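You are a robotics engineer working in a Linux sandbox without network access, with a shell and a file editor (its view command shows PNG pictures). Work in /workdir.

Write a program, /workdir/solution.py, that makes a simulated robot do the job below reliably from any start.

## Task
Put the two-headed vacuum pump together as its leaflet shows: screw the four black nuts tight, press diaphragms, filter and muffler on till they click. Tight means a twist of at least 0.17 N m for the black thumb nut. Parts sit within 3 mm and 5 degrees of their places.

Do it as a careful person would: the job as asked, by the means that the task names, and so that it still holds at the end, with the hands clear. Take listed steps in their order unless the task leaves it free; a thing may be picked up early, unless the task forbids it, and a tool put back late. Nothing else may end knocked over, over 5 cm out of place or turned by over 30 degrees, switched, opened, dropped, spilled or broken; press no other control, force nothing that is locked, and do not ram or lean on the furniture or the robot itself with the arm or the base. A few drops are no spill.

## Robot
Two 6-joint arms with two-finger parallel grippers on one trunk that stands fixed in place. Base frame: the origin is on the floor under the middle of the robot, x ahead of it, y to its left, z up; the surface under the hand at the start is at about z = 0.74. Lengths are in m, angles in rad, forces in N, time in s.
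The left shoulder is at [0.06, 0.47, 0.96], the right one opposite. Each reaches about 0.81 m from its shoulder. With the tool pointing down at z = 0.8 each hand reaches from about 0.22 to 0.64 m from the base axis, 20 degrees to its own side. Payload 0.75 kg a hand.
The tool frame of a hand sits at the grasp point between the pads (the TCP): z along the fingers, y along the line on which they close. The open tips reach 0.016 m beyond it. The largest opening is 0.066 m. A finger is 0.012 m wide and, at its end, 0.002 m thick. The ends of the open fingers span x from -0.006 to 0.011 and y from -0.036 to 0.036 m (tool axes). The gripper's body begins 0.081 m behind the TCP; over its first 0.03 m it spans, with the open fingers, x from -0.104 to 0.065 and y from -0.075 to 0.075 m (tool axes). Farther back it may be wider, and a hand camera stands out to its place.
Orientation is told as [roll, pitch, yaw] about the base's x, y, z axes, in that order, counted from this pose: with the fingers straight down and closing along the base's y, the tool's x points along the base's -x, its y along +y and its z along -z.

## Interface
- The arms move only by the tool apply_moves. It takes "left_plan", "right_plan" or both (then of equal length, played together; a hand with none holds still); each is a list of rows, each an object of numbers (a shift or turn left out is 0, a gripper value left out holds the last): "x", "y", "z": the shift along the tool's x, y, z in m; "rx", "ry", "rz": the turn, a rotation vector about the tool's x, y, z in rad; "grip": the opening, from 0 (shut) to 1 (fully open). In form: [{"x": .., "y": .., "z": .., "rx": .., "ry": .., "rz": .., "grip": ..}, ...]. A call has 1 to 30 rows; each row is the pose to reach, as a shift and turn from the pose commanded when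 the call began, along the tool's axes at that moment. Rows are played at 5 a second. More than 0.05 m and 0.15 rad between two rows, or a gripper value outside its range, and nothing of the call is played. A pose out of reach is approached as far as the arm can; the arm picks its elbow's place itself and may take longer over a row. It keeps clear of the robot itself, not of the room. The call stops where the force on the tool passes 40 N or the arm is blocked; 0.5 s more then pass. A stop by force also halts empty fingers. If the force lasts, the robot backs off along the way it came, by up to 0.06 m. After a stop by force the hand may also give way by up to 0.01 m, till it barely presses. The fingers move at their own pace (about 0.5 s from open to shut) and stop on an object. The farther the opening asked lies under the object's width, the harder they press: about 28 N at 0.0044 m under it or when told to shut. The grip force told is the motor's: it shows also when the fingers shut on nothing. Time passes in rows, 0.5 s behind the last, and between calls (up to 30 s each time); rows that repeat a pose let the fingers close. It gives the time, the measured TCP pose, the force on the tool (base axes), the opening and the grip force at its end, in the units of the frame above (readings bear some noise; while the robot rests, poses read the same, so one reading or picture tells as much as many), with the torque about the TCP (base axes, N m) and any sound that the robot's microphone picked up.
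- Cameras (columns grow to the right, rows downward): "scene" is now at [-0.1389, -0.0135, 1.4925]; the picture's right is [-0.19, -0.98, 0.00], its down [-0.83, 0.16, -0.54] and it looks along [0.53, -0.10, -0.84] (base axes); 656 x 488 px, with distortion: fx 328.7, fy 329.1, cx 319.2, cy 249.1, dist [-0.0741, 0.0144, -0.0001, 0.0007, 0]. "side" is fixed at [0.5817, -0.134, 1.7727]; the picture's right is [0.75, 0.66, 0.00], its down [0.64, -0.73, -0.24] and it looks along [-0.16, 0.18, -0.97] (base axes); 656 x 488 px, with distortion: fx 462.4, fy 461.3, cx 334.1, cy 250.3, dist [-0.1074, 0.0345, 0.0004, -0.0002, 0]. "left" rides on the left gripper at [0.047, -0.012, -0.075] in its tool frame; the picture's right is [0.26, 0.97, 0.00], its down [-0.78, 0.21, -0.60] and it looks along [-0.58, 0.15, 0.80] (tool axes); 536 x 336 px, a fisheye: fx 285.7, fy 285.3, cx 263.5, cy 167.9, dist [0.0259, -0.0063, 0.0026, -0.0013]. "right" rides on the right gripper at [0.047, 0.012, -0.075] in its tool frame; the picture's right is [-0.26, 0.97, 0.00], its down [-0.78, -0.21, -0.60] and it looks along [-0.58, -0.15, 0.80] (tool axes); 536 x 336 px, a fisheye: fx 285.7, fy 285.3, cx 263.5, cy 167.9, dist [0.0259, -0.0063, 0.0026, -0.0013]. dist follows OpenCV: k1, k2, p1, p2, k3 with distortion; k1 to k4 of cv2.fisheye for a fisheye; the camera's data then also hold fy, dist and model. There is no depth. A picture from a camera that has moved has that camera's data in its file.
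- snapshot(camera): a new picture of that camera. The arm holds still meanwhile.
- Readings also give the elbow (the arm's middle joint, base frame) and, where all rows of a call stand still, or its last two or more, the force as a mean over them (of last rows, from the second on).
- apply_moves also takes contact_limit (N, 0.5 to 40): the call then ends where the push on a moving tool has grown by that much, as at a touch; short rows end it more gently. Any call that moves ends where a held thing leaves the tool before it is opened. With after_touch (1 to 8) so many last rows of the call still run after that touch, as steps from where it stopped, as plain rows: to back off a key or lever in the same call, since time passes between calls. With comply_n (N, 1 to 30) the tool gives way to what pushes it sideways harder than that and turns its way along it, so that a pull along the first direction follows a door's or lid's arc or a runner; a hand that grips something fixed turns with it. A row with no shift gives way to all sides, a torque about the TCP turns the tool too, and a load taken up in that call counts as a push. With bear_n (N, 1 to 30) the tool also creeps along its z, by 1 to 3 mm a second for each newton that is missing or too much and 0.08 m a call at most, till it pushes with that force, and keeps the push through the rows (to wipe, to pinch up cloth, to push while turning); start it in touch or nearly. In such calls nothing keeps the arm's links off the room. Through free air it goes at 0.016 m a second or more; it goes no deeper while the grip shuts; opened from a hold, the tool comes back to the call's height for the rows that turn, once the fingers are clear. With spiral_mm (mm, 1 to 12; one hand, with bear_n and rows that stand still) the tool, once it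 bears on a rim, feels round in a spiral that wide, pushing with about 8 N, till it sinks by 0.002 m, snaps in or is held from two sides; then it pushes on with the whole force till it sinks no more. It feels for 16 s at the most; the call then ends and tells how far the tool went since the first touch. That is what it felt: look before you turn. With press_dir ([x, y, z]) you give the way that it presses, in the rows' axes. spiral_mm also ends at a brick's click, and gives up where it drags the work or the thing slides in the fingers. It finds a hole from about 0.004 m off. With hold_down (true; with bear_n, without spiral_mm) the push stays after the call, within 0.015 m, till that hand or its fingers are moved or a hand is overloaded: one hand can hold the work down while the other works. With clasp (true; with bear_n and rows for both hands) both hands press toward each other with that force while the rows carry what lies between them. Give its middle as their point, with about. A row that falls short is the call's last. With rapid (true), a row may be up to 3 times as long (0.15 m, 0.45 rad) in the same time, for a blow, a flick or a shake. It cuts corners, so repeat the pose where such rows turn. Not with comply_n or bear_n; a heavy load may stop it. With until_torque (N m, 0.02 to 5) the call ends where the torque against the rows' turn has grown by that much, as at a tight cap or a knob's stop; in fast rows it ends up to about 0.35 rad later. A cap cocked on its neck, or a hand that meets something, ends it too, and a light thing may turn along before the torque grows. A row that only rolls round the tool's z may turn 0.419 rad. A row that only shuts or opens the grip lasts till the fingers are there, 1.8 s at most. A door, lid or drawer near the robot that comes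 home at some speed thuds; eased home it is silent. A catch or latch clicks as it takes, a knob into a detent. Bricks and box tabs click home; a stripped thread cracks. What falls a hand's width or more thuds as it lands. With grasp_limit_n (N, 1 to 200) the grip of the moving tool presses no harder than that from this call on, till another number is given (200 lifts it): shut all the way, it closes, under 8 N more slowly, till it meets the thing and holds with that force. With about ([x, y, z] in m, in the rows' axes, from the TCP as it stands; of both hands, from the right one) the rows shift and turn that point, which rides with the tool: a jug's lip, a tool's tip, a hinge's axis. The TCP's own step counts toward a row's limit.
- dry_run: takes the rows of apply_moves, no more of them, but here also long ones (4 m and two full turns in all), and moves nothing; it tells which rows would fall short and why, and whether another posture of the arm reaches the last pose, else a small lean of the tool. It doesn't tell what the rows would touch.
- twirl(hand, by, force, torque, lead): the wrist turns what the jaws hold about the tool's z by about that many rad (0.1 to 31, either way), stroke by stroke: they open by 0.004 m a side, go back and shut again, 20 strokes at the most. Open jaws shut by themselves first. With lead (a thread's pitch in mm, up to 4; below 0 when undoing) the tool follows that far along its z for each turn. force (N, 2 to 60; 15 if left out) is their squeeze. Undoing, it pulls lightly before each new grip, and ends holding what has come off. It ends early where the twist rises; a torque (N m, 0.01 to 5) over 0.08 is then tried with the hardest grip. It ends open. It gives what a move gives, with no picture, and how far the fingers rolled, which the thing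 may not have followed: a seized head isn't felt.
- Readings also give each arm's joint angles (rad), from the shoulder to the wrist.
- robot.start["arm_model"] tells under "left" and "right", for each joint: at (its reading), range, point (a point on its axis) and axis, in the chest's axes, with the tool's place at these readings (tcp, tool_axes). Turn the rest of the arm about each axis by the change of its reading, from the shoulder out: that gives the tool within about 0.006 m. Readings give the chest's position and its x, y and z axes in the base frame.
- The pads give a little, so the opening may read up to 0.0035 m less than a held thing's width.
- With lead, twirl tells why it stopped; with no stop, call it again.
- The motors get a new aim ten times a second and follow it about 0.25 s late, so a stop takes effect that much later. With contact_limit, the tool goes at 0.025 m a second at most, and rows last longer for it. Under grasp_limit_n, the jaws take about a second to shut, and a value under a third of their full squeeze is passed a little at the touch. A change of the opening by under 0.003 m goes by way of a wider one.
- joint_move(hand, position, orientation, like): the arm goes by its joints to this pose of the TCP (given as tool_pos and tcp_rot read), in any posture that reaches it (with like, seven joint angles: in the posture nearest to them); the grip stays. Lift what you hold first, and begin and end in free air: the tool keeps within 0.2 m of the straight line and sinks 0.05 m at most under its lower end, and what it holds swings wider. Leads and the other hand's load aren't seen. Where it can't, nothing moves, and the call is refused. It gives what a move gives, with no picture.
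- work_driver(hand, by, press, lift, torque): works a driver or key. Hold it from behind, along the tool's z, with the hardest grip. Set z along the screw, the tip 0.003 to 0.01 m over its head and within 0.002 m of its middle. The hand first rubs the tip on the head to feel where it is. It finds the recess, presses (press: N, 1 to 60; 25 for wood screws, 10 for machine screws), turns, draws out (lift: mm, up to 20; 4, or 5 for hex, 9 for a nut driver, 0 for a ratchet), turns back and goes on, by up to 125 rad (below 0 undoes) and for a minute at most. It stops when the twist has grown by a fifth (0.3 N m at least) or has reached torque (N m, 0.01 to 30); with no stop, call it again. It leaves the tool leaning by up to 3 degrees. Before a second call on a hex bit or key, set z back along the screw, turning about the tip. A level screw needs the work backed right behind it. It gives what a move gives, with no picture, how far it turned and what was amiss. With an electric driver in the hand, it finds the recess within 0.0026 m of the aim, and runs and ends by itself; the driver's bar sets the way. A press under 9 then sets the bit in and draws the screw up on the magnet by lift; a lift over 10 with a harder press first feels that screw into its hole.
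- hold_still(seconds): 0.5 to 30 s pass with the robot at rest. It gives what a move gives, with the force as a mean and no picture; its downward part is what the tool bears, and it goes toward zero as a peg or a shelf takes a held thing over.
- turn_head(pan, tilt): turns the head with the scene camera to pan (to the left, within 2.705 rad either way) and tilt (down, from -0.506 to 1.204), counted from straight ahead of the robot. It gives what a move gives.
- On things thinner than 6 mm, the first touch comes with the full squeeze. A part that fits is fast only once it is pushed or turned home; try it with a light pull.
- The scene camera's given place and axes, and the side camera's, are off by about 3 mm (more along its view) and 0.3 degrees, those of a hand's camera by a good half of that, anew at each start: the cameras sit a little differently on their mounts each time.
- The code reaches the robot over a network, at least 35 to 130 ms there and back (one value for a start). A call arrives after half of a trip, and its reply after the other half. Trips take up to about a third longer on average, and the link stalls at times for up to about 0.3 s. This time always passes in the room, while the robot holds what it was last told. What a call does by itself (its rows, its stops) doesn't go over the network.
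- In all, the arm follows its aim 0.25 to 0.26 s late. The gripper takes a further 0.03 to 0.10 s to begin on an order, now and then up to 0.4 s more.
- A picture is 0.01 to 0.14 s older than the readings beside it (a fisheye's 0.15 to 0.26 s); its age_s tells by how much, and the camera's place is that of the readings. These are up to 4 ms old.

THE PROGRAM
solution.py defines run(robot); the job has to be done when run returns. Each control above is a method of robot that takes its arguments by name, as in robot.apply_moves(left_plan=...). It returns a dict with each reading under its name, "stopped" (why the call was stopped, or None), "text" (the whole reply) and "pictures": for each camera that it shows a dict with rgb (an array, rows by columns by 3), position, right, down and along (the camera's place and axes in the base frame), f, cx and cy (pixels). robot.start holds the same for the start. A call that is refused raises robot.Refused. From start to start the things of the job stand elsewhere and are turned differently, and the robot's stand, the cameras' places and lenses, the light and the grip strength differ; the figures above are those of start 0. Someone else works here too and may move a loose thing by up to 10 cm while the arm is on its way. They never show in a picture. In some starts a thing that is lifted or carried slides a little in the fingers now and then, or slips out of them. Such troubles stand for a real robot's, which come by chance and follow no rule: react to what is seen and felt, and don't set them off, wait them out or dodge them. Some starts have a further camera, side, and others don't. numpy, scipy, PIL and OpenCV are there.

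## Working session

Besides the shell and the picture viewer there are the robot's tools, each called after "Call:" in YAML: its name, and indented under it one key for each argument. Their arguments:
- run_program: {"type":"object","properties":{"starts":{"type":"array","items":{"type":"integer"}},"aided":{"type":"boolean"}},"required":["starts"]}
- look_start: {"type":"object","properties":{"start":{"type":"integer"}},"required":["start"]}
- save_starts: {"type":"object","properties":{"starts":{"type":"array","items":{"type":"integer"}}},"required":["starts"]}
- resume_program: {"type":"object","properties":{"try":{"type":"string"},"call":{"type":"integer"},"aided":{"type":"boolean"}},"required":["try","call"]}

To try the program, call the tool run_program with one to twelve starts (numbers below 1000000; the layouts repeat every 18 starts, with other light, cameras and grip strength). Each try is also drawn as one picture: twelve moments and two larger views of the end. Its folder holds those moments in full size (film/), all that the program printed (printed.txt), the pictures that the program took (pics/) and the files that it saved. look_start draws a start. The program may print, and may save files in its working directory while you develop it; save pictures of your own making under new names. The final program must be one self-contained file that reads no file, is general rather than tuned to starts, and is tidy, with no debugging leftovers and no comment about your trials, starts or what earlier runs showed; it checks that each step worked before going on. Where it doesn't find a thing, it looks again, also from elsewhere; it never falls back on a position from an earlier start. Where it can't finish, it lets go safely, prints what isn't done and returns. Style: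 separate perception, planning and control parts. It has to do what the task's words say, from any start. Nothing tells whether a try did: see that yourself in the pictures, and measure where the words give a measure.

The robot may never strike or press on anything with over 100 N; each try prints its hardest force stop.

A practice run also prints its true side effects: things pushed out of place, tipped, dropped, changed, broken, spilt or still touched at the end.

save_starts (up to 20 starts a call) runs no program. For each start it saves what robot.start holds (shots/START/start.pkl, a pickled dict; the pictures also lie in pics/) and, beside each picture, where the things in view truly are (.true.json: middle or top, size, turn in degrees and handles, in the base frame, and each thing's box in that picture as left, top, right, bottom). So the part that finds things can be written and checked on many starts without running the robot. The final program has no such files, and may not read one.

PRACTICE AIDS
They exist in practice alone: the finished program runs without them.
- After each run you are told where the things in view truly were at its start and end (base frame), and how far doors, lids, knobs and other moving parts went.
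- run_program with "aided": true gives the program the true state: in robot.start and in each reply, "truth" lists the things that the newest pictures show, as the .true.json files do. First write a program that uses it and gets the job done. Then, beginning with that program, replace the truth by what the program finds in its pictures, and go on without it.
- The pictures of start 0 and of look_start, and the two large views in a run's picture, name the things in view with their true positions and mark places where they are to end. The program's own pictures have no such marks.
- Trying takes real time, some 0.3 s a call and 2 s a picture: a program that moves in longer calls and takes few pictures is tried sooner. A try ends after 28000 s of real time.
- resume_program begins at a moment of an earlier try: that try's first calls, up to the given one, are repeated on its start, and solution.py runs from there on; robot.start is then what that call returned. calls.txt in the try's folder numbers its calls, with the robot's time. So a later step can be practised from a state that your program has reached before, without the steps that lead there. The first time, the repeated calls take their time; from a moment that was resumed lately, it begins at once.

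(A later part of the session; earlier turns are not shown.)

```bash
cd /workdir; for n in 180 198; do echo == $n; grep -E "CHECKPOINT" runs/047_start$n/log.txt | grep -vE "secure|screw" | sed -E 's/ cpu[0-9]+ wall[0-9]+//' | cut -c1-150; done; for f in runs/047_start*/log.txt; do echo $f $(grep -E "wring g0" $f | awk '{print $(NF-1)}' | tr '\n' ' '); done
```

```text
== 180
== CHECKPOINT 21 t36.8 left diaphragm: pump diaphragm from [676. 148.] L cost 9 tilt 36 hold 0 to [548.  46. 802.]
== CHECKPOINT 46 t70.9 right diaphragm: pump drive from [549. -24.] L cost 12 tilt 48 hold 0 to [519.  -9. 740.]
== CHECKPOINT 61 t93.9 right diaphragm: pump diaphragm from [671. -91.] R cost 17 tilt 40 hold 0 to [525. -76. 802.]
== CHECKPOINT 88 t147.2 right valve plate: valve plate from [ 549. -183.] R cost 2 tilt 12 hold 0 to [525. -76. 806.]
== CHECKPOINT 113 t177.1 left valve plate: valve plate from [583. 182.] L cost 3 tilt 16 hold 0 to [518.  65. 806.]
== CHECKPOINT 140 t210.5 red head: red pump head from [457. 225.] L cost 9 tilt 8 hold 0 to [355. -20. 740.]
== CHECKPOINT 161 t239.8 red head: red pump head from [354. -20.] R cost 2 tilt 12 hold 0 to [525. -76. 816.]
== CHECKPOINT 187 t273.7 blue head: blue pump head from [ 511. -281.] R cost 10 tilt 8 hold 0 to [355. -20. 740.]
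== CHECKPOINT 208 t304.9 blue head: blue pump head from [355. -19.] L cost 3 tilt 16 hold 0 to [518.  65. 816.]
== CHECKPOINT 235 t339.3 far left nut: black thumb nut from [457. 147.] L cost 3 tilt 20 hold 0 to [558.  66. 828.]
== CHECKPOINT 329 t532.5 near left nut: black thumb nut from [374.  71.] L cost 1 tilt 8 hold 0 to [478.  62. 828.]
== CHECKPOINT 416 t719.7 far right nut: black thumb nut from [ 434. -155.] R cost 3 tilt 20 hold 0 to [565. -74. 828.]
== CHECKPOINT 517 t937.2 near right nut: black thumb nut from [ 370. -104.] R cost 1 tilt 8 hold 0 to [485. -78. 828.]
== CHECKPOINT 601 t1127.9 link pipe: pump drive from [521.  -6.] L cost 12 tilt 48 hold 0 to [549.  16. 740.]
== CHECKPOINT 621 t1164.0 link pipe: link pipe from [452. -18.] L cost 18 tilt 24 hold 0 to [400. -40. 740.]
== CHECKPOINT 642 t1197.4 link pipe: link pipe from [399. -40.] R cost 8 tilt 36 hold 0 to [541.  10. 828.]
== CHECKPOINT 684 t1263.9 inlet filter: inlet filter from [ 659. -209.] R cost 9 tilt 20 hold 0 to [370.   0. 740.]
== CHECKPOINT 705 t1293.3 inlet filter: inlet filter from [373.   4.] L cost 1 tilt 16 hold 0 to [552.  96. 830.]
== CHECKPOINT 734 t1330.2 exhaust muffler: exhaust muffler from [671. 231.] L cost 10 tilt 24 hold 0 to [370.   0. 740.]
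== CHECKPOINT 758 t1362.4 exhaust muffler: exhaust muffler from [373.  -3.] R cost 1 tilt 12 hold 0 to [529. -74. 830.]
== 198
== CHECKPOINT 20 t36.7 left diaphragm: pump diaphragm from [668. 149.] L cost 9 tilt 32 hold 0 to [540.  48. 802.]
== CHECKPOINT 44 t72.6 right diaphragm: pump drive from [541. -22.] L cost 12 tilt 48 hold 0 to [511.  -7. 740.]
== CHECKPOINT 59 t98.3 right diaphragm: pump diaphragm from [663. -90.] R cost 16 tilt 40 hold 0 to [518. -74. 802.]
== CHECKPOINT 86 t153.0 right valve plate: valve plate from [ 540. -181.] R cost 2 tilt 12 hold 0 to [517. -74. 806.]
== CHECKPOINT 114 t189.4 left valve plate: valve plate from [575. 183.] L cost 3 tilt 16 hold 0 to [510.  67. 806.]
== CHECKPOINT 139 t222.9 red head: red pump head from [450. 227.] L cost 9 tilt 8 hold 0 to [340. -20. 740.]
== CHECKPOINT 159 t254.4 red head: red pump head from [339. -20.] R cost 2 tilt 12 hold 0 to [517. -74. 816.]
== CHECKPOINT 170 t273.3 red head: red pump head from [276.  24.] R cost 13 tilt 8 hold 0 to [325.   0. 740.]
== CHECKPOINT 190 t309.6 red head: red pump head from [327.  -0.] R cost 3 tilt 12 hold 0 to [518. -74. 816.]
== CHECKPOINT 214 t344.4 blue head: blue pump head from [ 502. -280.] R cost 10 tilt 8 hold 0 to [340. -20. 740.]
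== CHECKPOINT 235 t377.5 blue head: blue pump head from [341. -19.] L cost 3 tilt 16 hold 0 to [510.  66. 816.]
== CHECKPOINT 262 t414.3 far left nut: black thumb nut from [449. 148.] L cost 3 tilt 20 hold 0 to [550.  68. 828.]
== CHECKPOINT 361 t630.7 near left nut: black thumb nut from [367.  73.] L cost 1 tilt 8 hold 0 to [470.  63. 828.]
== CHECKPOINT 450 t827.5 far right nut: black thumb nut from [ 426. -154.] R cost 3 tilt 20 hold 0 to [558. -72. 828.]
== CHECKPOINT 551 t1048.3 near right nut: black thumb nut from [ 362. -101.] R cost 1 tilt 8 hold 0 to [477. -77. 828.]
== CHECKPOINT 638 t1246.9 link pipe: pump drive from [513.  -4.] L cost 12 tilt 48 hold 0 to [541.   8. 740.]
== CHECKPOINT 659 t1284.6 link pipe: link pipe from [443. -17.] L cost 19 tilt 16 hold 0 to [400. -20. 740.]
== CHECKPOINT 682 t1329.1 link pipe: link pipe from [398. -20.] R cost 11 tilt 40 hold 0 to [540.   9. 828.]
== CHECKPOINT 704 t1367.8 link pipe: link pipe from [400. -21.] R cost 11 tilt 40 hold 0 to [540.   9. 828.]
== CHECKPOINT 725 t1399.8 link pipe: link pipe from [418. -22.] L cost 19 tilt 12 hold 0 to [370.   0. 740.]
== CHECKPOINT 749 t1455.5 link pipe: link pipe from [370.  -1.] R cost 8 tilt 36 hold 0 to [528.   6. 828.]
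== CHECKPOINT 792 t1531.8 inlet filter: inlet filter from [ 651. -207.] R cost 9 tilt 20 hold 0 to [370.   0. 740.]
== CHECKPOINT 810 t1558.7 inlet filter: inlet filter from [372.   2.] L cost 1 tilt 16 hold 0 to [537.  90. 830.]
== CHECKPOINT 837 t1602.0 exhaust muffler: exhaust muffler from [663. 233.] L cost 10 tilt 24 hold 0 to [370.   0. 740.]
== CHECKPOINT 860 t1636.2 exhaust muffler: exhaust muffler from [369.  -2.] R cost 1 tilt 8 hold 0 to [520. -81. 830.]
runs/047_start172/log.txt 51.0 53.0 54.0 35.0 38.0 38.0 63.0 63.0 65.0 36.0 38.0 39.0
runs/047_start175/log.txt 24.0 25.0 26.0 23.0 24.0 25.0 20.0 21.0 21.0 81.0 82.0 83.0
runs/047_start180/log.txt 35.0 36.0 37.0 47.0 48.0 50.0 35.0 37.0 37.0 48.0 49.0 50.0
runs/047_start181/log.txt 35.0 39.0 41.0 53.0 55.0 56.0 35.0 36.0 38.0 30.0 33.0 34.0
runs/047_start182/log.txt 27.0 29.0 30.0 26.0 30.0 31.0 23.0 24.0 25.0 25.0 27.0 28.0
runs/047_start183/log.txt 39.0 40.0 39.0 85.0 86.0 88.0 38.0 39.0 40.0 49.0 50.0 51.0
runs/047_start184/log.txt 26.0 27.0 28.0 84.0 85.0 86.0 28.0 29.0 29.0 25.0 26.0 27.0
runs/047_start185/log.txt 64.0 66.0 67.0 91.0 91.0 91.0 33.0 36.0 37.0 93.0 95.0 95.0
runs/047_start189/log.txt 31.0 33.0 34.0 32.0 36.0 37.0 27.0 29.0 31.0 30.0 32.0 34.0
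runs/047_start190/log.txt 39.0 40.0 41.0 36.0 39.0 40.0 54.0 61.0 62.0 33.0 32.0 35.0
runs/047_start193/log.txt 37.0 39.0 40.0 37.0 37.0 39.0 35.0 37.0 39.0 36.0 39.0 40.0
runs/047_start198/log.txt 31.0 32.0 33.0 29.0 29.0 29.0 31.0 33.0 34.0 28.0 30.0 31.0
```

```bash
cd /workdir; ls; wc -l src/*.py
```

```text
dev
pics
runs
shots
solution.py
solution_safe027.py
solution_safe043.py
src
src_old1
src_old2
src_old3
src_old4
src_old5
src_old6
src_old7
src_old8
src_old9
src_run040
src_run042
src_run043
src_run044
src_run047
start0
   145 src/a_geometry.py
   135 src/b_shapes.py
   130 src/c_parts.py
   587 src/d_perception.py
   542 src/e_planning.py
   239 src/f_control.py
   249 src/g_handling.py
   282 src/h_job.py
  2309 total
```

```bash
cd /workdir; cp solution_safe043.py solution.py; cat src/e_planning.py
```

```text
# ======================================================================
# Planning
# ======================================================================

JOINTS = [0, 1, 3, 4, 5, 6]  # the third of an arm's seven readings stays at zero
WRIST_TO_TCP = 0.2
EASY_REACH = 0.575
DROOP, HOVER = 13 * MM, 20 * MM
HOOK_HEIGHT, HOOK_PITCH = 6 * MM, 0.12
RELAY_COST, STROKE_COST, HARD = 6.0, 5.0, 19.0
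PAD, HEEL = np.array([4.0, 0.0, 14.0]) * MM, np.array([9.0, 0.0, 16.4]) * MM
TILTS = np.radians(np.r_[8:48:4, 48:61:3])


class ArmModel:
    """An arm's kinematics, and a running estimate of how far its tool truly lies from where it is read.

    That offset is taken as linear in errors of the joints, of the tool's mount and of the base, and in sag;
    a last term holds what is left, and fades as the hand moves on.
    """
    LEFTOVER = np.array([0.7 * MM] * 3 + [0.004] * 3)

    def __init__(self, start, side):
        model, chest = start["arm_model"][side], np.array(start["chest position"])
        self.zero, self.limits = np.array(model["at"])[JOINTS], np.array(model["range"])[JOINTS]
        self.points, self.axes = np.array(model["point"])[JOINTS] + chest, unit(np.array(model["axis"])[JOINTS])
        self.home = Pose(model["tcp"] + chest, orthonormal(np.array(model["tool_axes"]).T))
        self.shoulder = self.points[1]
        sigma = np.r_[[0.04] * 6, [0.03] * 4, [3 * MM] * 3, [0.01] * 3, [8 * MM] * 3, [0.015] * 3, self.LEFTOVER]
        self.errors, self.doubt = np.zeros(len(sigma)), np.diag(sigma ** 2)
        for q in ([0.3, 0.8, 0.8, 0, 1.1, 0], [0.8, 0.5, 1.2, 0, 1.4, 0.7], [0.8, 0.9, 0.7, 0, 1.0, 0]):
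            shift = self.terms(*self.forward(np.array(q)))[:3]
            gain = self.doubt @ shift.T @ np.linalg.inv(shift @ self.doubt @ shift.T + np.eye(3) * (12 * MM) ** 2)
            self.doubt -= gain @ shift @ self.doubt

    def forward(self, q):
        """The tool's pose as it would be read, and the Jacobian."""
        R, t, axes, points = np.eye(3), np.zeros(3), np.empty((6, 3)), np.empty((6, 3))
        for i, (axis, point) in enumerate(zip(self.axes, self.points)):
            axes[i], points[i] = R @ axis, R @ point + t
            R = R @ turn(axis * (q[i] - self.zero[i]))
            t = points[i] - R @ point
        pose = Pose(t, R) @ self.home
        return pose, np.vstack([np.cross(axes, pose.p - points).T, axes.T])

    @staticmethod
    def terms(pose, jacobian):
        sag = jacobian[:, 1:5] * jacobian[2, 1:5] * [1, 1, 4, 4]
        return np.hstack([jacobian, sag, np.kron(np.eye(2), pose.R), np.eye(6), np.eye(6)])

    def offset(self, q):
        """The step from the read pose to the true one, and its covariance."""
        terms = self.terms(*self.forward(q))
        return terms @ self.errors, terms @ self.doubt @ terms.T

    def learn(self, q, offset, spread):
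        """Takes over what a picture has told of the offset."""
        terms = self.terms(*self.forward(q))
        before = terms @ self.doubt @ terms.T
        gain = self.doubt @ terms.T @ np.linalg.inv(before)
        self.errors = self.errors + gain @ (offset - terms @ self.errors)
        self.doubt = self.doubt - gain @ (before - spread) @ gain.T

    def fade(self, travel):
        kept = np.r_[np.ones(len(self.errors) - 6), [np.exp(-travel / 0.12)] * 6]
        self.errors = self.errors * kept
        self.doubt = self.doubt * np.outer(kept, kept)
        self.doubt[-6:, -6:] += np.diag((1 - kept[-6:] ** 2) * self.LEFTOVER ** 2 + (0.12 * self.LEFTOVER) ** 2)

    def heading(self, point):
        return np.arctan2(point[1] - self.shoulder[1], point[0] - self.shoulder[0])

    def stretch(self, pose):
        return np.linalg.norm(pose.p - WRIST_TO_TCP * pose.R[:, 2] - self.shoulder)

    def drawn_in(self, pose):
        """This pose, leant as far as it takes to bring it within reach."""
        axis = unit(np.cross(pose.R[:, 2], pose.p - self.shoulder))
        for angle in np.arange(0, 1.0, 0.02):
            leant = pose.swung(pose.p, angle * axis)
            q = self.solve(leant)
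            if q is not None and self.stretch(self.forward(q)[0]) < EASY_REACH + 0.01:
                return leant
        return pose

    def passage(self, start, end, pitch):
        """The poses, about this far apart, that the tool passes as the joints swing from start to end; or None."""
        a, b = self.solve(start), self.solve(end)
        if a is None or b is None:
            return None
        count = int(max(span(start, end) / pitch, np.abs(b - a).max() / 0.08)) + 3
        return [self.forward(q)[0].moved(self.offset(q)[0]) for q in np.linspace(a, b, count)[1:-1]]

    def solve(self, target, guess=None, true=True):
        """The joint readings that put the tool at this pose (true, or as read) with elbow and wrist bent; or None."""
        if self.stretch(target) > 0.63:
            return None
        if guess is None:
            swing = (self.heading(target.p) - self.heading(self.home.p)) * self.axes[0, 2]
            guess = [self.zero[0] + swing, 0.7, 1.0, 0.0, 1.1, 0.0]
        q = np.array(guess, float)
        for _ in range(25):
            pose, jacobian = self.forward(q)
            miss = (pose.moved(self.terms(pose, jacobian) @ self.errors) if true else pose).step_to(target)
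            if np.abs(miss).max() < 2e-5:
                q[5] = wrap(q[5])
                return q if np.all((q > self.limits[:, 0]) & (q < self.limits[:, 1])) else None
            step = np.linalg.solve(jacobian.T @ jacobian + 1e-6 * np.eye(6), jacobian.T @ miss)
            q += step * min(1.0, 0.5 / np.abs(step).max())
            q[2], q[4] = max(q[2], 0.35), max(q[4], 0.1)
        return None

    def strain(self, target):
        """A cost for how awkward this pose is to the arm; infinite out of reach."""
        q = self.solve(target)
        if q is None:
            return np.inf
        stretch = self.stretch(self.forward(q)[0])
        excess = np.array([(stretch - EASY_REACH) / 0.01, (q[1] - self.limits[1, 1] + 0.08) / 0.03,
                           (abs(q[3]) - 1.1) / 0.25, (0.6 - q[4]) / 0.2])
        return np.inf if excess.max() > 1.75 else np.sum(np.maximum(excess, 0) ** 2)


def box_points(x, y, z, pitch):
    """Points over the faces of a box (mm)."""
    cells = np.stack(np.meshgrid(*[np.linspace(a, b, int((b - a) / pitch) + 2) for a, b in (x, y, z)]), -1)
    cells = cells.reshape(-1, 3)
    return cells[np.any((cells == cells.min(0)) | (cells == cells.max(0)), 1)] * MM


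def hull_points(shape, pitch):
    """Points over the faces of the box round a shape, this many mm apart."""
    return box_points(*zip(shape.low / MM, shape.high / MM), pitch)


def finger_points():
    """Points over one finger, in the tool's axes from its pad."""
    slices = []
    for back in np.r_[0:36:3, 36:97:6]:
        x = (max(-23, -1 - 0.34 * back), 9 + 0.25 * back if back < 50 else 28)
        slices.append(box_points(x, (0, min(28, 2.2 + 0.36 * back)), (16.4 - back, 16.4 - back), 4))
    return np.unique(np.vstack(slices), axis=0)


FINGER = finger_points()
HAND_BODY = np.vstack([box_points((-22, 22), (-75, 75), (-106, -81), 8), box_points((44, 66), (-24, 24), (-97, -77), 8),
                       box_points((-48, 22), (-22, 22), (-160, -106), 14),
                       box_points((-104, -60), (-22, 22), (-150, -105), 12),
                       box_points((-30, 30), (-30, 30), (-240, -160), 20)])
TRUNK = Shape([box((-200, 215), (-700, 700), (0, 845), "black")])
ROBOT_BASE = Item(Kind("robot's base", TRUNK, 1, "dark", 0, 0), Pose())


def finger_pair(opening):
    finger = FINGER + [0, opening / 2, 0]
    return np.vstack([finger, finger * [1, -1, 1]])


def gaps(points, obstacles, reach):
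    """The least distance of the points from each obstacle that they come within reach of."""
    found = []
    for item in obstacles + [ROBOT_BASE]:
        local = item.place.inv(points)
        near = np.all((local > item.shape.low - reach) & (local < item.shape.high + reach), 1)
        if near.any():
            found.append(item.shape.distance(local[near]).min())
    return found


def leeway(points, shift, obstacles, reach=0.02):
    """The least distance of the points from the obstacles while they are moved by shift, up to reach."""
    return min(gaps(np.vstack([points + share * shift for share in np.linspace(0, 1, 8)]), obstacles, reach) + [reach])


def crowding(tool, opening, obstacles):
    """A cost for how near the hand comes to other things; infinite where it would touch one."""
    fingers, body = finger_pair(opening), tool(HAND_BODY)
    ends = fingers[:, 2] > 3 * MM
    spare = np.r_[np.array(gaps(tool(fingers[ends]), obstacles, 0.01)) - 0.8 * MM,
                  np.array(gaps(tool(fingers[~ends]), obstacles, 0.01)) - 2.5 * MM,
                  np.array(gaps(body, obstacles, 0.015) + [body[:, 2].min() - TABLE]) - 6 * MM]
    return np.inf if spare.min() < 0 else np.sum((np.maximum(0.0, 6 * MM - spare) / (3 * MM)) ** 2)


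def grip_pose(hold, tilt, heading):
    """The tool's pose in the frame of a part that it holds, leaning by tilt and pointing along heading."""
    R, contact = leaning((0, 0, 0), 0.0, tilt).R, PAD if hold.width else HEEL
    return level(hold.at, heading) @ Pose([-(R @ contact)[0], 0, hold.tips - (R @ HEEL)[2]], R)


def backed_off(tool, distance):
    """The pose from which the hand comes to this one: above it and a little behind."""
    return tool.shifted(distance * unit(UP - tool.R[:, 2]))


def lean_cost(tilt, on_drive=False):
    """On the drive a steep lean costs more: the hand's camera then sees little of it."""
    return (tilt / 0.25) ** 2 + on_drive * (max(0.0, tilt - 0.7) / 0.045) ** 2


class Site:
    """A place at which an arm is to take a part up or put it down, with room to lift it by rise."""

    def __init__(self, model, pose, obstacles, rise=0.03):
        self.model, self.pose, self.rise = model, pose, rise
        self.obstacles = [item for item in obstacles if np.linalg.norm(item.place.p - pose.p) < 0.35]
        self.known = {}

    def cost(self, tool, opening):
        """How awkward it is to stand at this pose with the fingers open, and to come and go."""
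        lifted = tool.shifted(self.rise * UP)
        if max(self.model.stretch(tool), self.model.stretch(lifted)) > EASY_REACH + 0.04:
            return np.inf
        cost = 0.0
        for term in (lambda: self.model.strain(tool), lambda: crowding(tool, opening, self.obstacles),
                     lambda: self.model.strain(lifted),
                     lambda: crowding(backed_off(tool, 0.015), opening, self.obstacles)):
            if np.isfinite(cost):
                cost += term()
        return cost

    def options(self, hold, tilt):
        """The cost of each heading (in the part's frame) along which the hand can hold the part here."""
        if (hold, tilt) not in self.known:
            aside = wrap(hold.headings + self.pose.yaw - self.model.heading(self.pose.p))
            costs = {heading: 0.6 * angle ** 2 + self.cost(self.pose @ grip_pose(hold, tilt, heading), hold.opening)
                     for heading, angle in zip(hold.headings, aside)
                     if tilt >= hold.tilt and (abs(angle) < 1.4 or len(aside) == 2)}
            self.known[hold, tilt] = {heading: cost for heading, cost in costs.items() if np.isfinite(cost)}
        return self.known[hold, tilt]

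    def effort(self, hold):
        """The least cost of holding the part here, the lean's included."""
        least = np.inf
        for tilt in TILTS:
            if lean_cost(tilt) < least - 1:
                least = min([least] + [lean_cost(tilt) + cost for cost in self.options(hold, tilt).values()])
        return least


class Transfer:
    """One carry of a part by one arm: the hold, the tool's pose in the part's frame, and where it is let go."""

    def __init__(self, cost, item, model, hold, grip, goal):
        self.cost, self.item, self.model, self.hold, self.grip = cost, item, model, hold, grip
        self.origin, self.goal = item.place, goal

    @property
    def is_relay(self):
        return self.goal.p[2] < TABLE + 0.01


def cheapest(plans):
    return min(filter(None, plans), key=lambda plan: plan.cost, default=None)


def easiest(pairs):
    """Those pairs of a site and a hold that an arm can manage, the easiest first."""
    efforts = {(site, hold): site.effort(hold) for site, hold in pairs}
    return sorted((pair for pair in efforts if efforts[pair] < np.inf), key=efforts.get)


def plan_transfer(item, hold, source, goal):
    """The best way to carry a part from one site to another with this hold, or None."""
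    best = None
    sites = sorted((source, goal), key=lambda site: -len(site.known))
    for tilt in TILTS:
        least = lean_cost(tilt, goal.pose.p[2] > TABLE + 0.03) + 8 * (hold is not item.kind.holds[0])
        if best and best.cost < least + 1:
            break
        if all(site.options(hold, tilt) for site in sites):
            for take, take_cost in source.options(hold, tilt).items():
                for give, give_cost in goal.options(hold, tilt).items():
                    cost = least + take_cost + give_cost
                    if (give == take or not item.kind.period) and (not best or cost < best.cost):
                        best = Transfer(cost, item, source.model, hold, grip_pose(hold, tilt, take),
                                        goal.pose @ level((0, 0, 0), give - take))
    return best


class Sweep(Site):
    """A site from which the held part is drawn along by pull."""

    def __init__(self, model, pose, obstacles, pull):
        super().__init__(model, pose, obstacles, HOVER)
        self.pull = pull

    def cost(self, tool, opening):
        cost = super().cost(tool, opening)
        if np.isinf(cost):
            return cost
        way = [tool.shifted(share * self.pull) for share in (0.3, 0.6, 1.0)]
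        return cost + self.model.strain(way[-1]) + max(crowding(each, opening, self.obstacles) for each in way)


class Raking(Transfer):
    """A carry of the link pipe, whose far elbow is set down behind a part as a hook and draws it along by pull."""

    def __init__(self, carry, part, pull):
        super().__init__(carry.cost, carry.item, carry.model, carry.hold, carry.grip, carry.goal)
        self.part, self.pull, self.hook = part, pull, -carry.hold.at


def sweeps(model, part, pull, obstacles):
    """The sites at which this arm may set the pipe down to draw a part along by pull, each with its hold."""
    back = np.arange(0.01, 0.09, MM)[:, None] * -unit(pull)
    behind = back[np.argmax(part.shape.distance(back @ part.place.R + MM * UP) > 12 * MM)]
    hook, sites = part.place.p + behind + HOOK_HEIGHT * UP, []
    for hold in BY_ELBOW:
        side = np.sign(hold.at[1])
        for heading in model.heading(hook) + np.radians(np.arange(-60, 61, 10)):
            pose = level(hook, heading + side * np.pi / 2) @ Pose(R=turn([side * HOOK_PITCH, 0, 0])) @ Pose(hold.at)
            if leeway(pose(hull_points(PIPE.shape, 5)), pull, obstacles) > 3 * MM:
                sites.append((Sweep(model, pose, obstacles, pull), hold))
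    return sites


def likenesses(kind, pose):
    """The poses that are as good as this one to a part of this kind."""
    return [pose, pose @ level((0, 0, 0), np.pi)] if kind.period == np.pi else [pose]


def free_spots(bench, item, models, shunned=None):
    """Poses with room to lay a part down, away from the shunned part; the handiest for these arms first."""
    size = (item.shape.high - item.shape.low)[:2] / (2 * MM)
    outline = box_points((-size[0] - 12, size[0] + 12), (-size[1] - 12, size[1] + 12), (0, 0), 12)
    places = np.pad(grid((0.165, 0.015), (0.32, 0.02)), ((0, 0), (0, 1))) + [0.445, 0.0, TABLE]
    if shunned:
        places = places[np.linalg.norm(places - shunned.place.p, axis=1) > 0.2]
    far = sum(np.maximum(0, np.linalg.norm((places - model.shoulder)[:, :2], axis=1) - 0.55) ** 2 for model in models)
    cramped = np.maximum(0, 0.33 - places[:, 0]) / 0.02
    handiness = far / 0.04 ** 2 + cramped ** 2 + np.linalg.norm(places - item.place.p, axis=1) / 0.15
    spots = []
    for yaw in (np.radians([0, -25, 25, -50, 50, -75, 75]) if item.kind.period else [0.0]):
        points = places[:, None] + level((0, 0, 0), yaw)(outline)
        room = np.min([other.shape.distance(other.place.inv(points + height * UP)).min(1)
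                       - 0.03 * (other is bench.drive) for other in bench.others(item)
                       for height in (5 * MM, other.kind.mark)], 0)
        cost = handiness + np.maximum(0, 0.02 - room) / 0.005 + 2 * yaw ** 2
        spots += [(cost[i], level(places[i], yaw)) for i in np.flatnonzero((room > 0) & bench.on_mat(points))]
    return [pose for _, pose in sorted(spots, key=lambda spot: spot[0])]


def elbow_room(drive_pose, place, shoulder):
    """How far the drive keeps, on average, from the last stretch of a hand's way to a place."""
    lane = place + np.linspace(0, 0.06, 7)[:, None] * unit((shoulder - place) * LEVEL) + 0.02 * UP
    return DRIVE.shape.distance(drive_pose.inv(lane)).mean()


class Errand:
    """The ways in which the arms can bring a loose part to one of its goals: sites, each with the hold to use."""

    def __init__(self, bench, item, goals, models):
        self.bench, self.item, self.goals, self.models = bench, item, goals, models
        self.obstacles = bench.others(item)
        self.sources = [Site(model, item.place, self.obstacles) for model in models]

    @classmethod
    def to_seat(cls, bench, item, seat, models):
        goals = [(Site(model, pose, bench.others(item), seat.mouth + HOVER - 6 * MM), item.kind.holds[0])
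                 for model in models for pose in likenesses(item.kind, bench.drive.pose @ seat.pose)]
        return cls(bench, item, goals, models)

    def direct(self):
        """The carry straight to a goal, or None."""
        return cheapest(plan_transfer(self.item, hold, source, goal)
                        for source in self.sources for goal, hold in self.goals if source.model is goal.model)

    def relay(self, shunned=None):
        """The carry to a spot on the mat from which the part can go on; its cost counts both carries."""
        item, relays = self.item, []
        takers = easiest((source, hold) for source in self.sources for hold in item.kind.holds)
        goals = easiest(self.goals)
        if not takers or not goals:
            return None
        spots = free_spots(self.bench, item, {takers[0][0].model, goals[0][0].model}, shunned)
        for count, spot in enumerate(spots[:60] + spots[60:660:5]):
            onward = {model: Site(model, spot, self.obstacles) for model in self.models}
            second = cheapest(plan_transfer(item, hold, onward[goal.model], goal) for goal, hold in goals)
            first = second and cheapest(plan_transfer(item, hold, source, Site(source.model, pose, self.obstacles))
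                                        for source, hold in takers for pose in likenesses(item.kind, spot))
            if first:
                first.cost += second.cost + RELAY_COST
                relays.append(first)
            if len(relays) == 5 or (relays and count > 80):
                break
        return cheapest(relays)

    def effort(self, obstacles):
        """How hard the part would be to take up among these obstacles."""
        return min(Site(source.model, source.pose, obstacles).effort(hold)
                   for source in self.sources for hold in self.item.kind.holds)

    def drive_shift(self):
        """Where the drive would leave the most room beside the part, without touching another."""
        drive, place = self.bench.drive, self.item.place.p
        shoulder = min((model.shoulder for model in self.models), key=lambda p: np.linalg.norm(p - place))
        foot = box_points(*zip(drive.shape.low[:2] / MM, drive.shape.high[:2] / MM), (3, 3), 8)
        best, best_worth = drive.pose, -np.inf
        for shift in grid((0.04, 0.005), (0.04, 0.005)):
            pose = self.bench.origin.shifted([*shift, 0])
            if np.hypot(*shift) < 0.041 and shift[0] <= 0:
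                room = np.clip(gaps(pose(foot), self.bench.loose(), 0.04) + [0.04], 0, 0.04)
                worth = elbow_room(pose, place, shoulder) + 0.5 * shift[0] - 0.3 * np.sum(0.04 - room)
                if room.min() > 4 * MM and worth > best_worth:
                    best, best_worth = pose, worth
        return best

    def pulls(self):
        """The free slides of the part that end with more room for a hand, each with that arm; the best first."""
        item, points, found = self.item, self.item.place(hull_points(self.item.shape, 8)), []
        for pull in np.pad(grid((0.06, 0.015), (0.14, 0.02)), ((0, 0), (0, 1))):
            room, place = leeway(points + 0.3 * pull, 0.7 * pull, self.obstacles), item.place.p + pull
            for model in self.models if room > 3 * MM and np.linalg.norm(pull) > 0.03 else ():
                beyond = max(0.0, np.linalg.norm((place - model.shoulder) * LEVEL) - 0.68)
                worth = min(elbow_room(self.bench.drive.pose, place, model.shoulder), 0.05) - beyond + 0.5 * room
                found.append((worth - 0.1 * np.linalg.norm(pull), model, pull + 0.015 * unit(pull)))
        return [(model, pull) for _, model, pull in sorted(found, key=lambda each: -each[0])]

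    def raking(self):
        """The raking that brings the part within the hands' reach, or the carry of the pipe that prepares it."""
        bench, item, errands = self.bench, self.item, []
        pipe = next((other for other in bench.loose([PIPE]) if other is not item), None)
        for model, pull in self.pulls()[:48] if pipe else ():
            goals = easiest(sweeps(model, item, pull, [other for other in self.obstacles if other is not pipe]))
            if goals and len(errands) < 10:
                errands.append(Errand(bench, pipe, goals, self.models))
                carry = errands[-1].direct()
                if carry:
                    return Raking(carry, item, pull)
        return next(filter(None, (errand.relay(item) for errand in errands[::4])), None)

    def shifting(self):
        """The slide of the drive that makes room beside the part, or None."""
        drive, loose, goal = self.bench.drive, self.bench.loose(), self.drive_shift()
        if np.linalg.norm(goal.p - drive.pose.p) < 0.01:
            return None
        return cheapest(plan_transfer(drive, hold, Site(model, drive.pose, loose), Site(model, goal, loose))
                        for model in self.models for hold in BY_BLOCK)

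    def clearing(self):
        """The carry of a neighbour, or the slide of the drive, that makes the part easier to take up; or None."""
        bench, drive = self.bench, self.bench.drive
        gains = {other: self.effort([each for each in self.obstacles if each is not other]) for other in bench.loose()
                 if 0 < np.linalg.norm(other.place.p - self.item.place.p) < 0.17}
        gains[drive] = self.effort([each for each in self.obstacles if drive not in each.lineage]
                                   + [Item(DRIVE, self.drive_shift())])
        other = min(gains, key=gains.get)
        if gains[other] >= self.effort(self.obstacles) - RELAY_COST:
            return None
        return self.shifting() if other is drive else self.removal(other, self.item)

    def removal(self, other, shunned):
        """The carry of another part to a spot well away from the shunned one, or None."""
        return Errand.to_seat(self.bench, other, nearest_seat(self.bench, other), self.models).relay(shunned)

    def opening_up(self):
        """The slide of the drive that makes room for raking; first the pipe is carried off, if that would hem it in."""
        drive = self.bench.drive
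        near = [pipe for pipe in self.bench.loose([PIPE]) if np.linalg.norm(pipe.place.p - drive.place.p) < 0.14]
        return (near and self.removal(near[0], drive)) or self.shifting()


def nearest_seat(bench, item):
    return min((seat for seat in SEATS if seat.kind is item.kind),
               key=lambda seat: np.linalg.norm(bench.drive.pose(seat.pose.p) - item.place.p))


def plan_fetch(bench, item, seat, models, detour=False):
    """The next carry that helps a loose part to its seat: there, to a handier spot, or of something in its way."""
    errand = Errand.to_seat(bench, item, seat, models)
    plan = (detour and errand.relay()) or errand.direct()
    if not plan or plan.cost > 2 * RELAY_COST:
        plan = cheapest([plan, errand.relay()])
    if not plan or (plan.cost > HARD and errand.effort(errand.obstacles) > 0.8 * HARD):
        plan = errand.clearing() or plan
    return plan or errand.raking() or errand.opening_up()


def plan_push(bench, item, touch, models):
    """The best way to set the closed fingertips on a spot of a fitted part, or None."""
    sites = [Site(model, level(item.place.p, item.place.yaw), bench.others(item), 0.015) for model in models]
    return cheapest(plan_transfer(item, touch, site, site) for site in sites)


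class Strokes:
    """How an arm turns a nut: leaning by tilt, it swings clockwise from the heading first to the heading last.

    advance: how far one stroke brings a free nut down.
    """

    def __init__(self, model, tilt, first, last):
        self.model, self.grip, self.first, self.last = model, grip_pose(NUT.holds[0], tilt, 0.0), first, last
        self.width = first - last
        self.cost, self.advance = 2.5 * tilt - self.width, PITCH * (self.width - 0.12) / (2 * np.pi)

    def needed(self, height):
        """How many strokes surely bring a nut down by this height; each may lose turn as the pads find its flats."""
        return int(2 * np.pi * height / PITCH / max(self.width - 0.33, self.width / 2)) + 1

    def tool_at(self, nut, heading):
        return level(nut.place.p, heading) @ self.grip


def plan_strokes(bench, nut, seat, models):
    """The widest and most upright strokes with which a hand can turn this nut all the way down, or None."""
    hold, headings, plans = NUT.holds[0], np.radians(np.arange(-72, 73, 4)), []
    for model in models:
        pose = level(bench.drive.pose(seat.pose.p), model.heading(nut.place.p))
        site = Site(model, pose, bench.others(nut), THREAD)
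        for tilt in TILTS[:9]:
            tools = [pose @ grip_pose(hold, tilt, heading) for heading in headings]
            easy = np.r_[False, [site.cost(tool, hold.opening) < STROKE_COST for tool in tools], False]
            plans += [Strokes(model, tilt, pose.yaw + headings[high - 1], pose.yaw + headings[low])
                      for low, high in np.flatnonzero(np.diff(easy)).reshape(-1, 2) if high - low > 5]
    return cheapest(plans)


def plan_route(model, start, end, opening, load, obstacles):
    """The poses over start and over end between which the hand can swing by its joints, as low as there is room.

    load is the part that it carries, or None. Room is kept below, since the arm sags and a load may slide.
    """
    points = np.vstack([finger_pair(opening), HAND_BODY])[::2]
    if load:
        points = np.vstack([points, load.pose(hull_points(load.shape, 5))])

    def raised(tool, height):
        rise = max(0.0, height - tool(points)[:, 2].min())
        return model.drawn_in(tool.shifted(rise * UP - 0.25 * rise * unit(tool.R[:, 2] * LEVEL)))

    def room(tool):
        return min(gaps(np.vstack([tool(points), tool(points) - DROOP * UP]), obstacles, 8 * MM) + [8 * MM])

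    margin = np.clip(min(room(start), room(end)) - MM, 3 * MM, 6 * MM)
    for height in TABLE + np.arange(0.025 if load else 0.055, 0.17, 0.01):
        way = raised(start, height), raised(end, height)
        passage = model.passage(*way, 8 * MM)
        if passage and all(tool(points)[:, 2].min() > TABLE + 0.02 and room(tool) > margin for tool in passage):
            break
    return way
```

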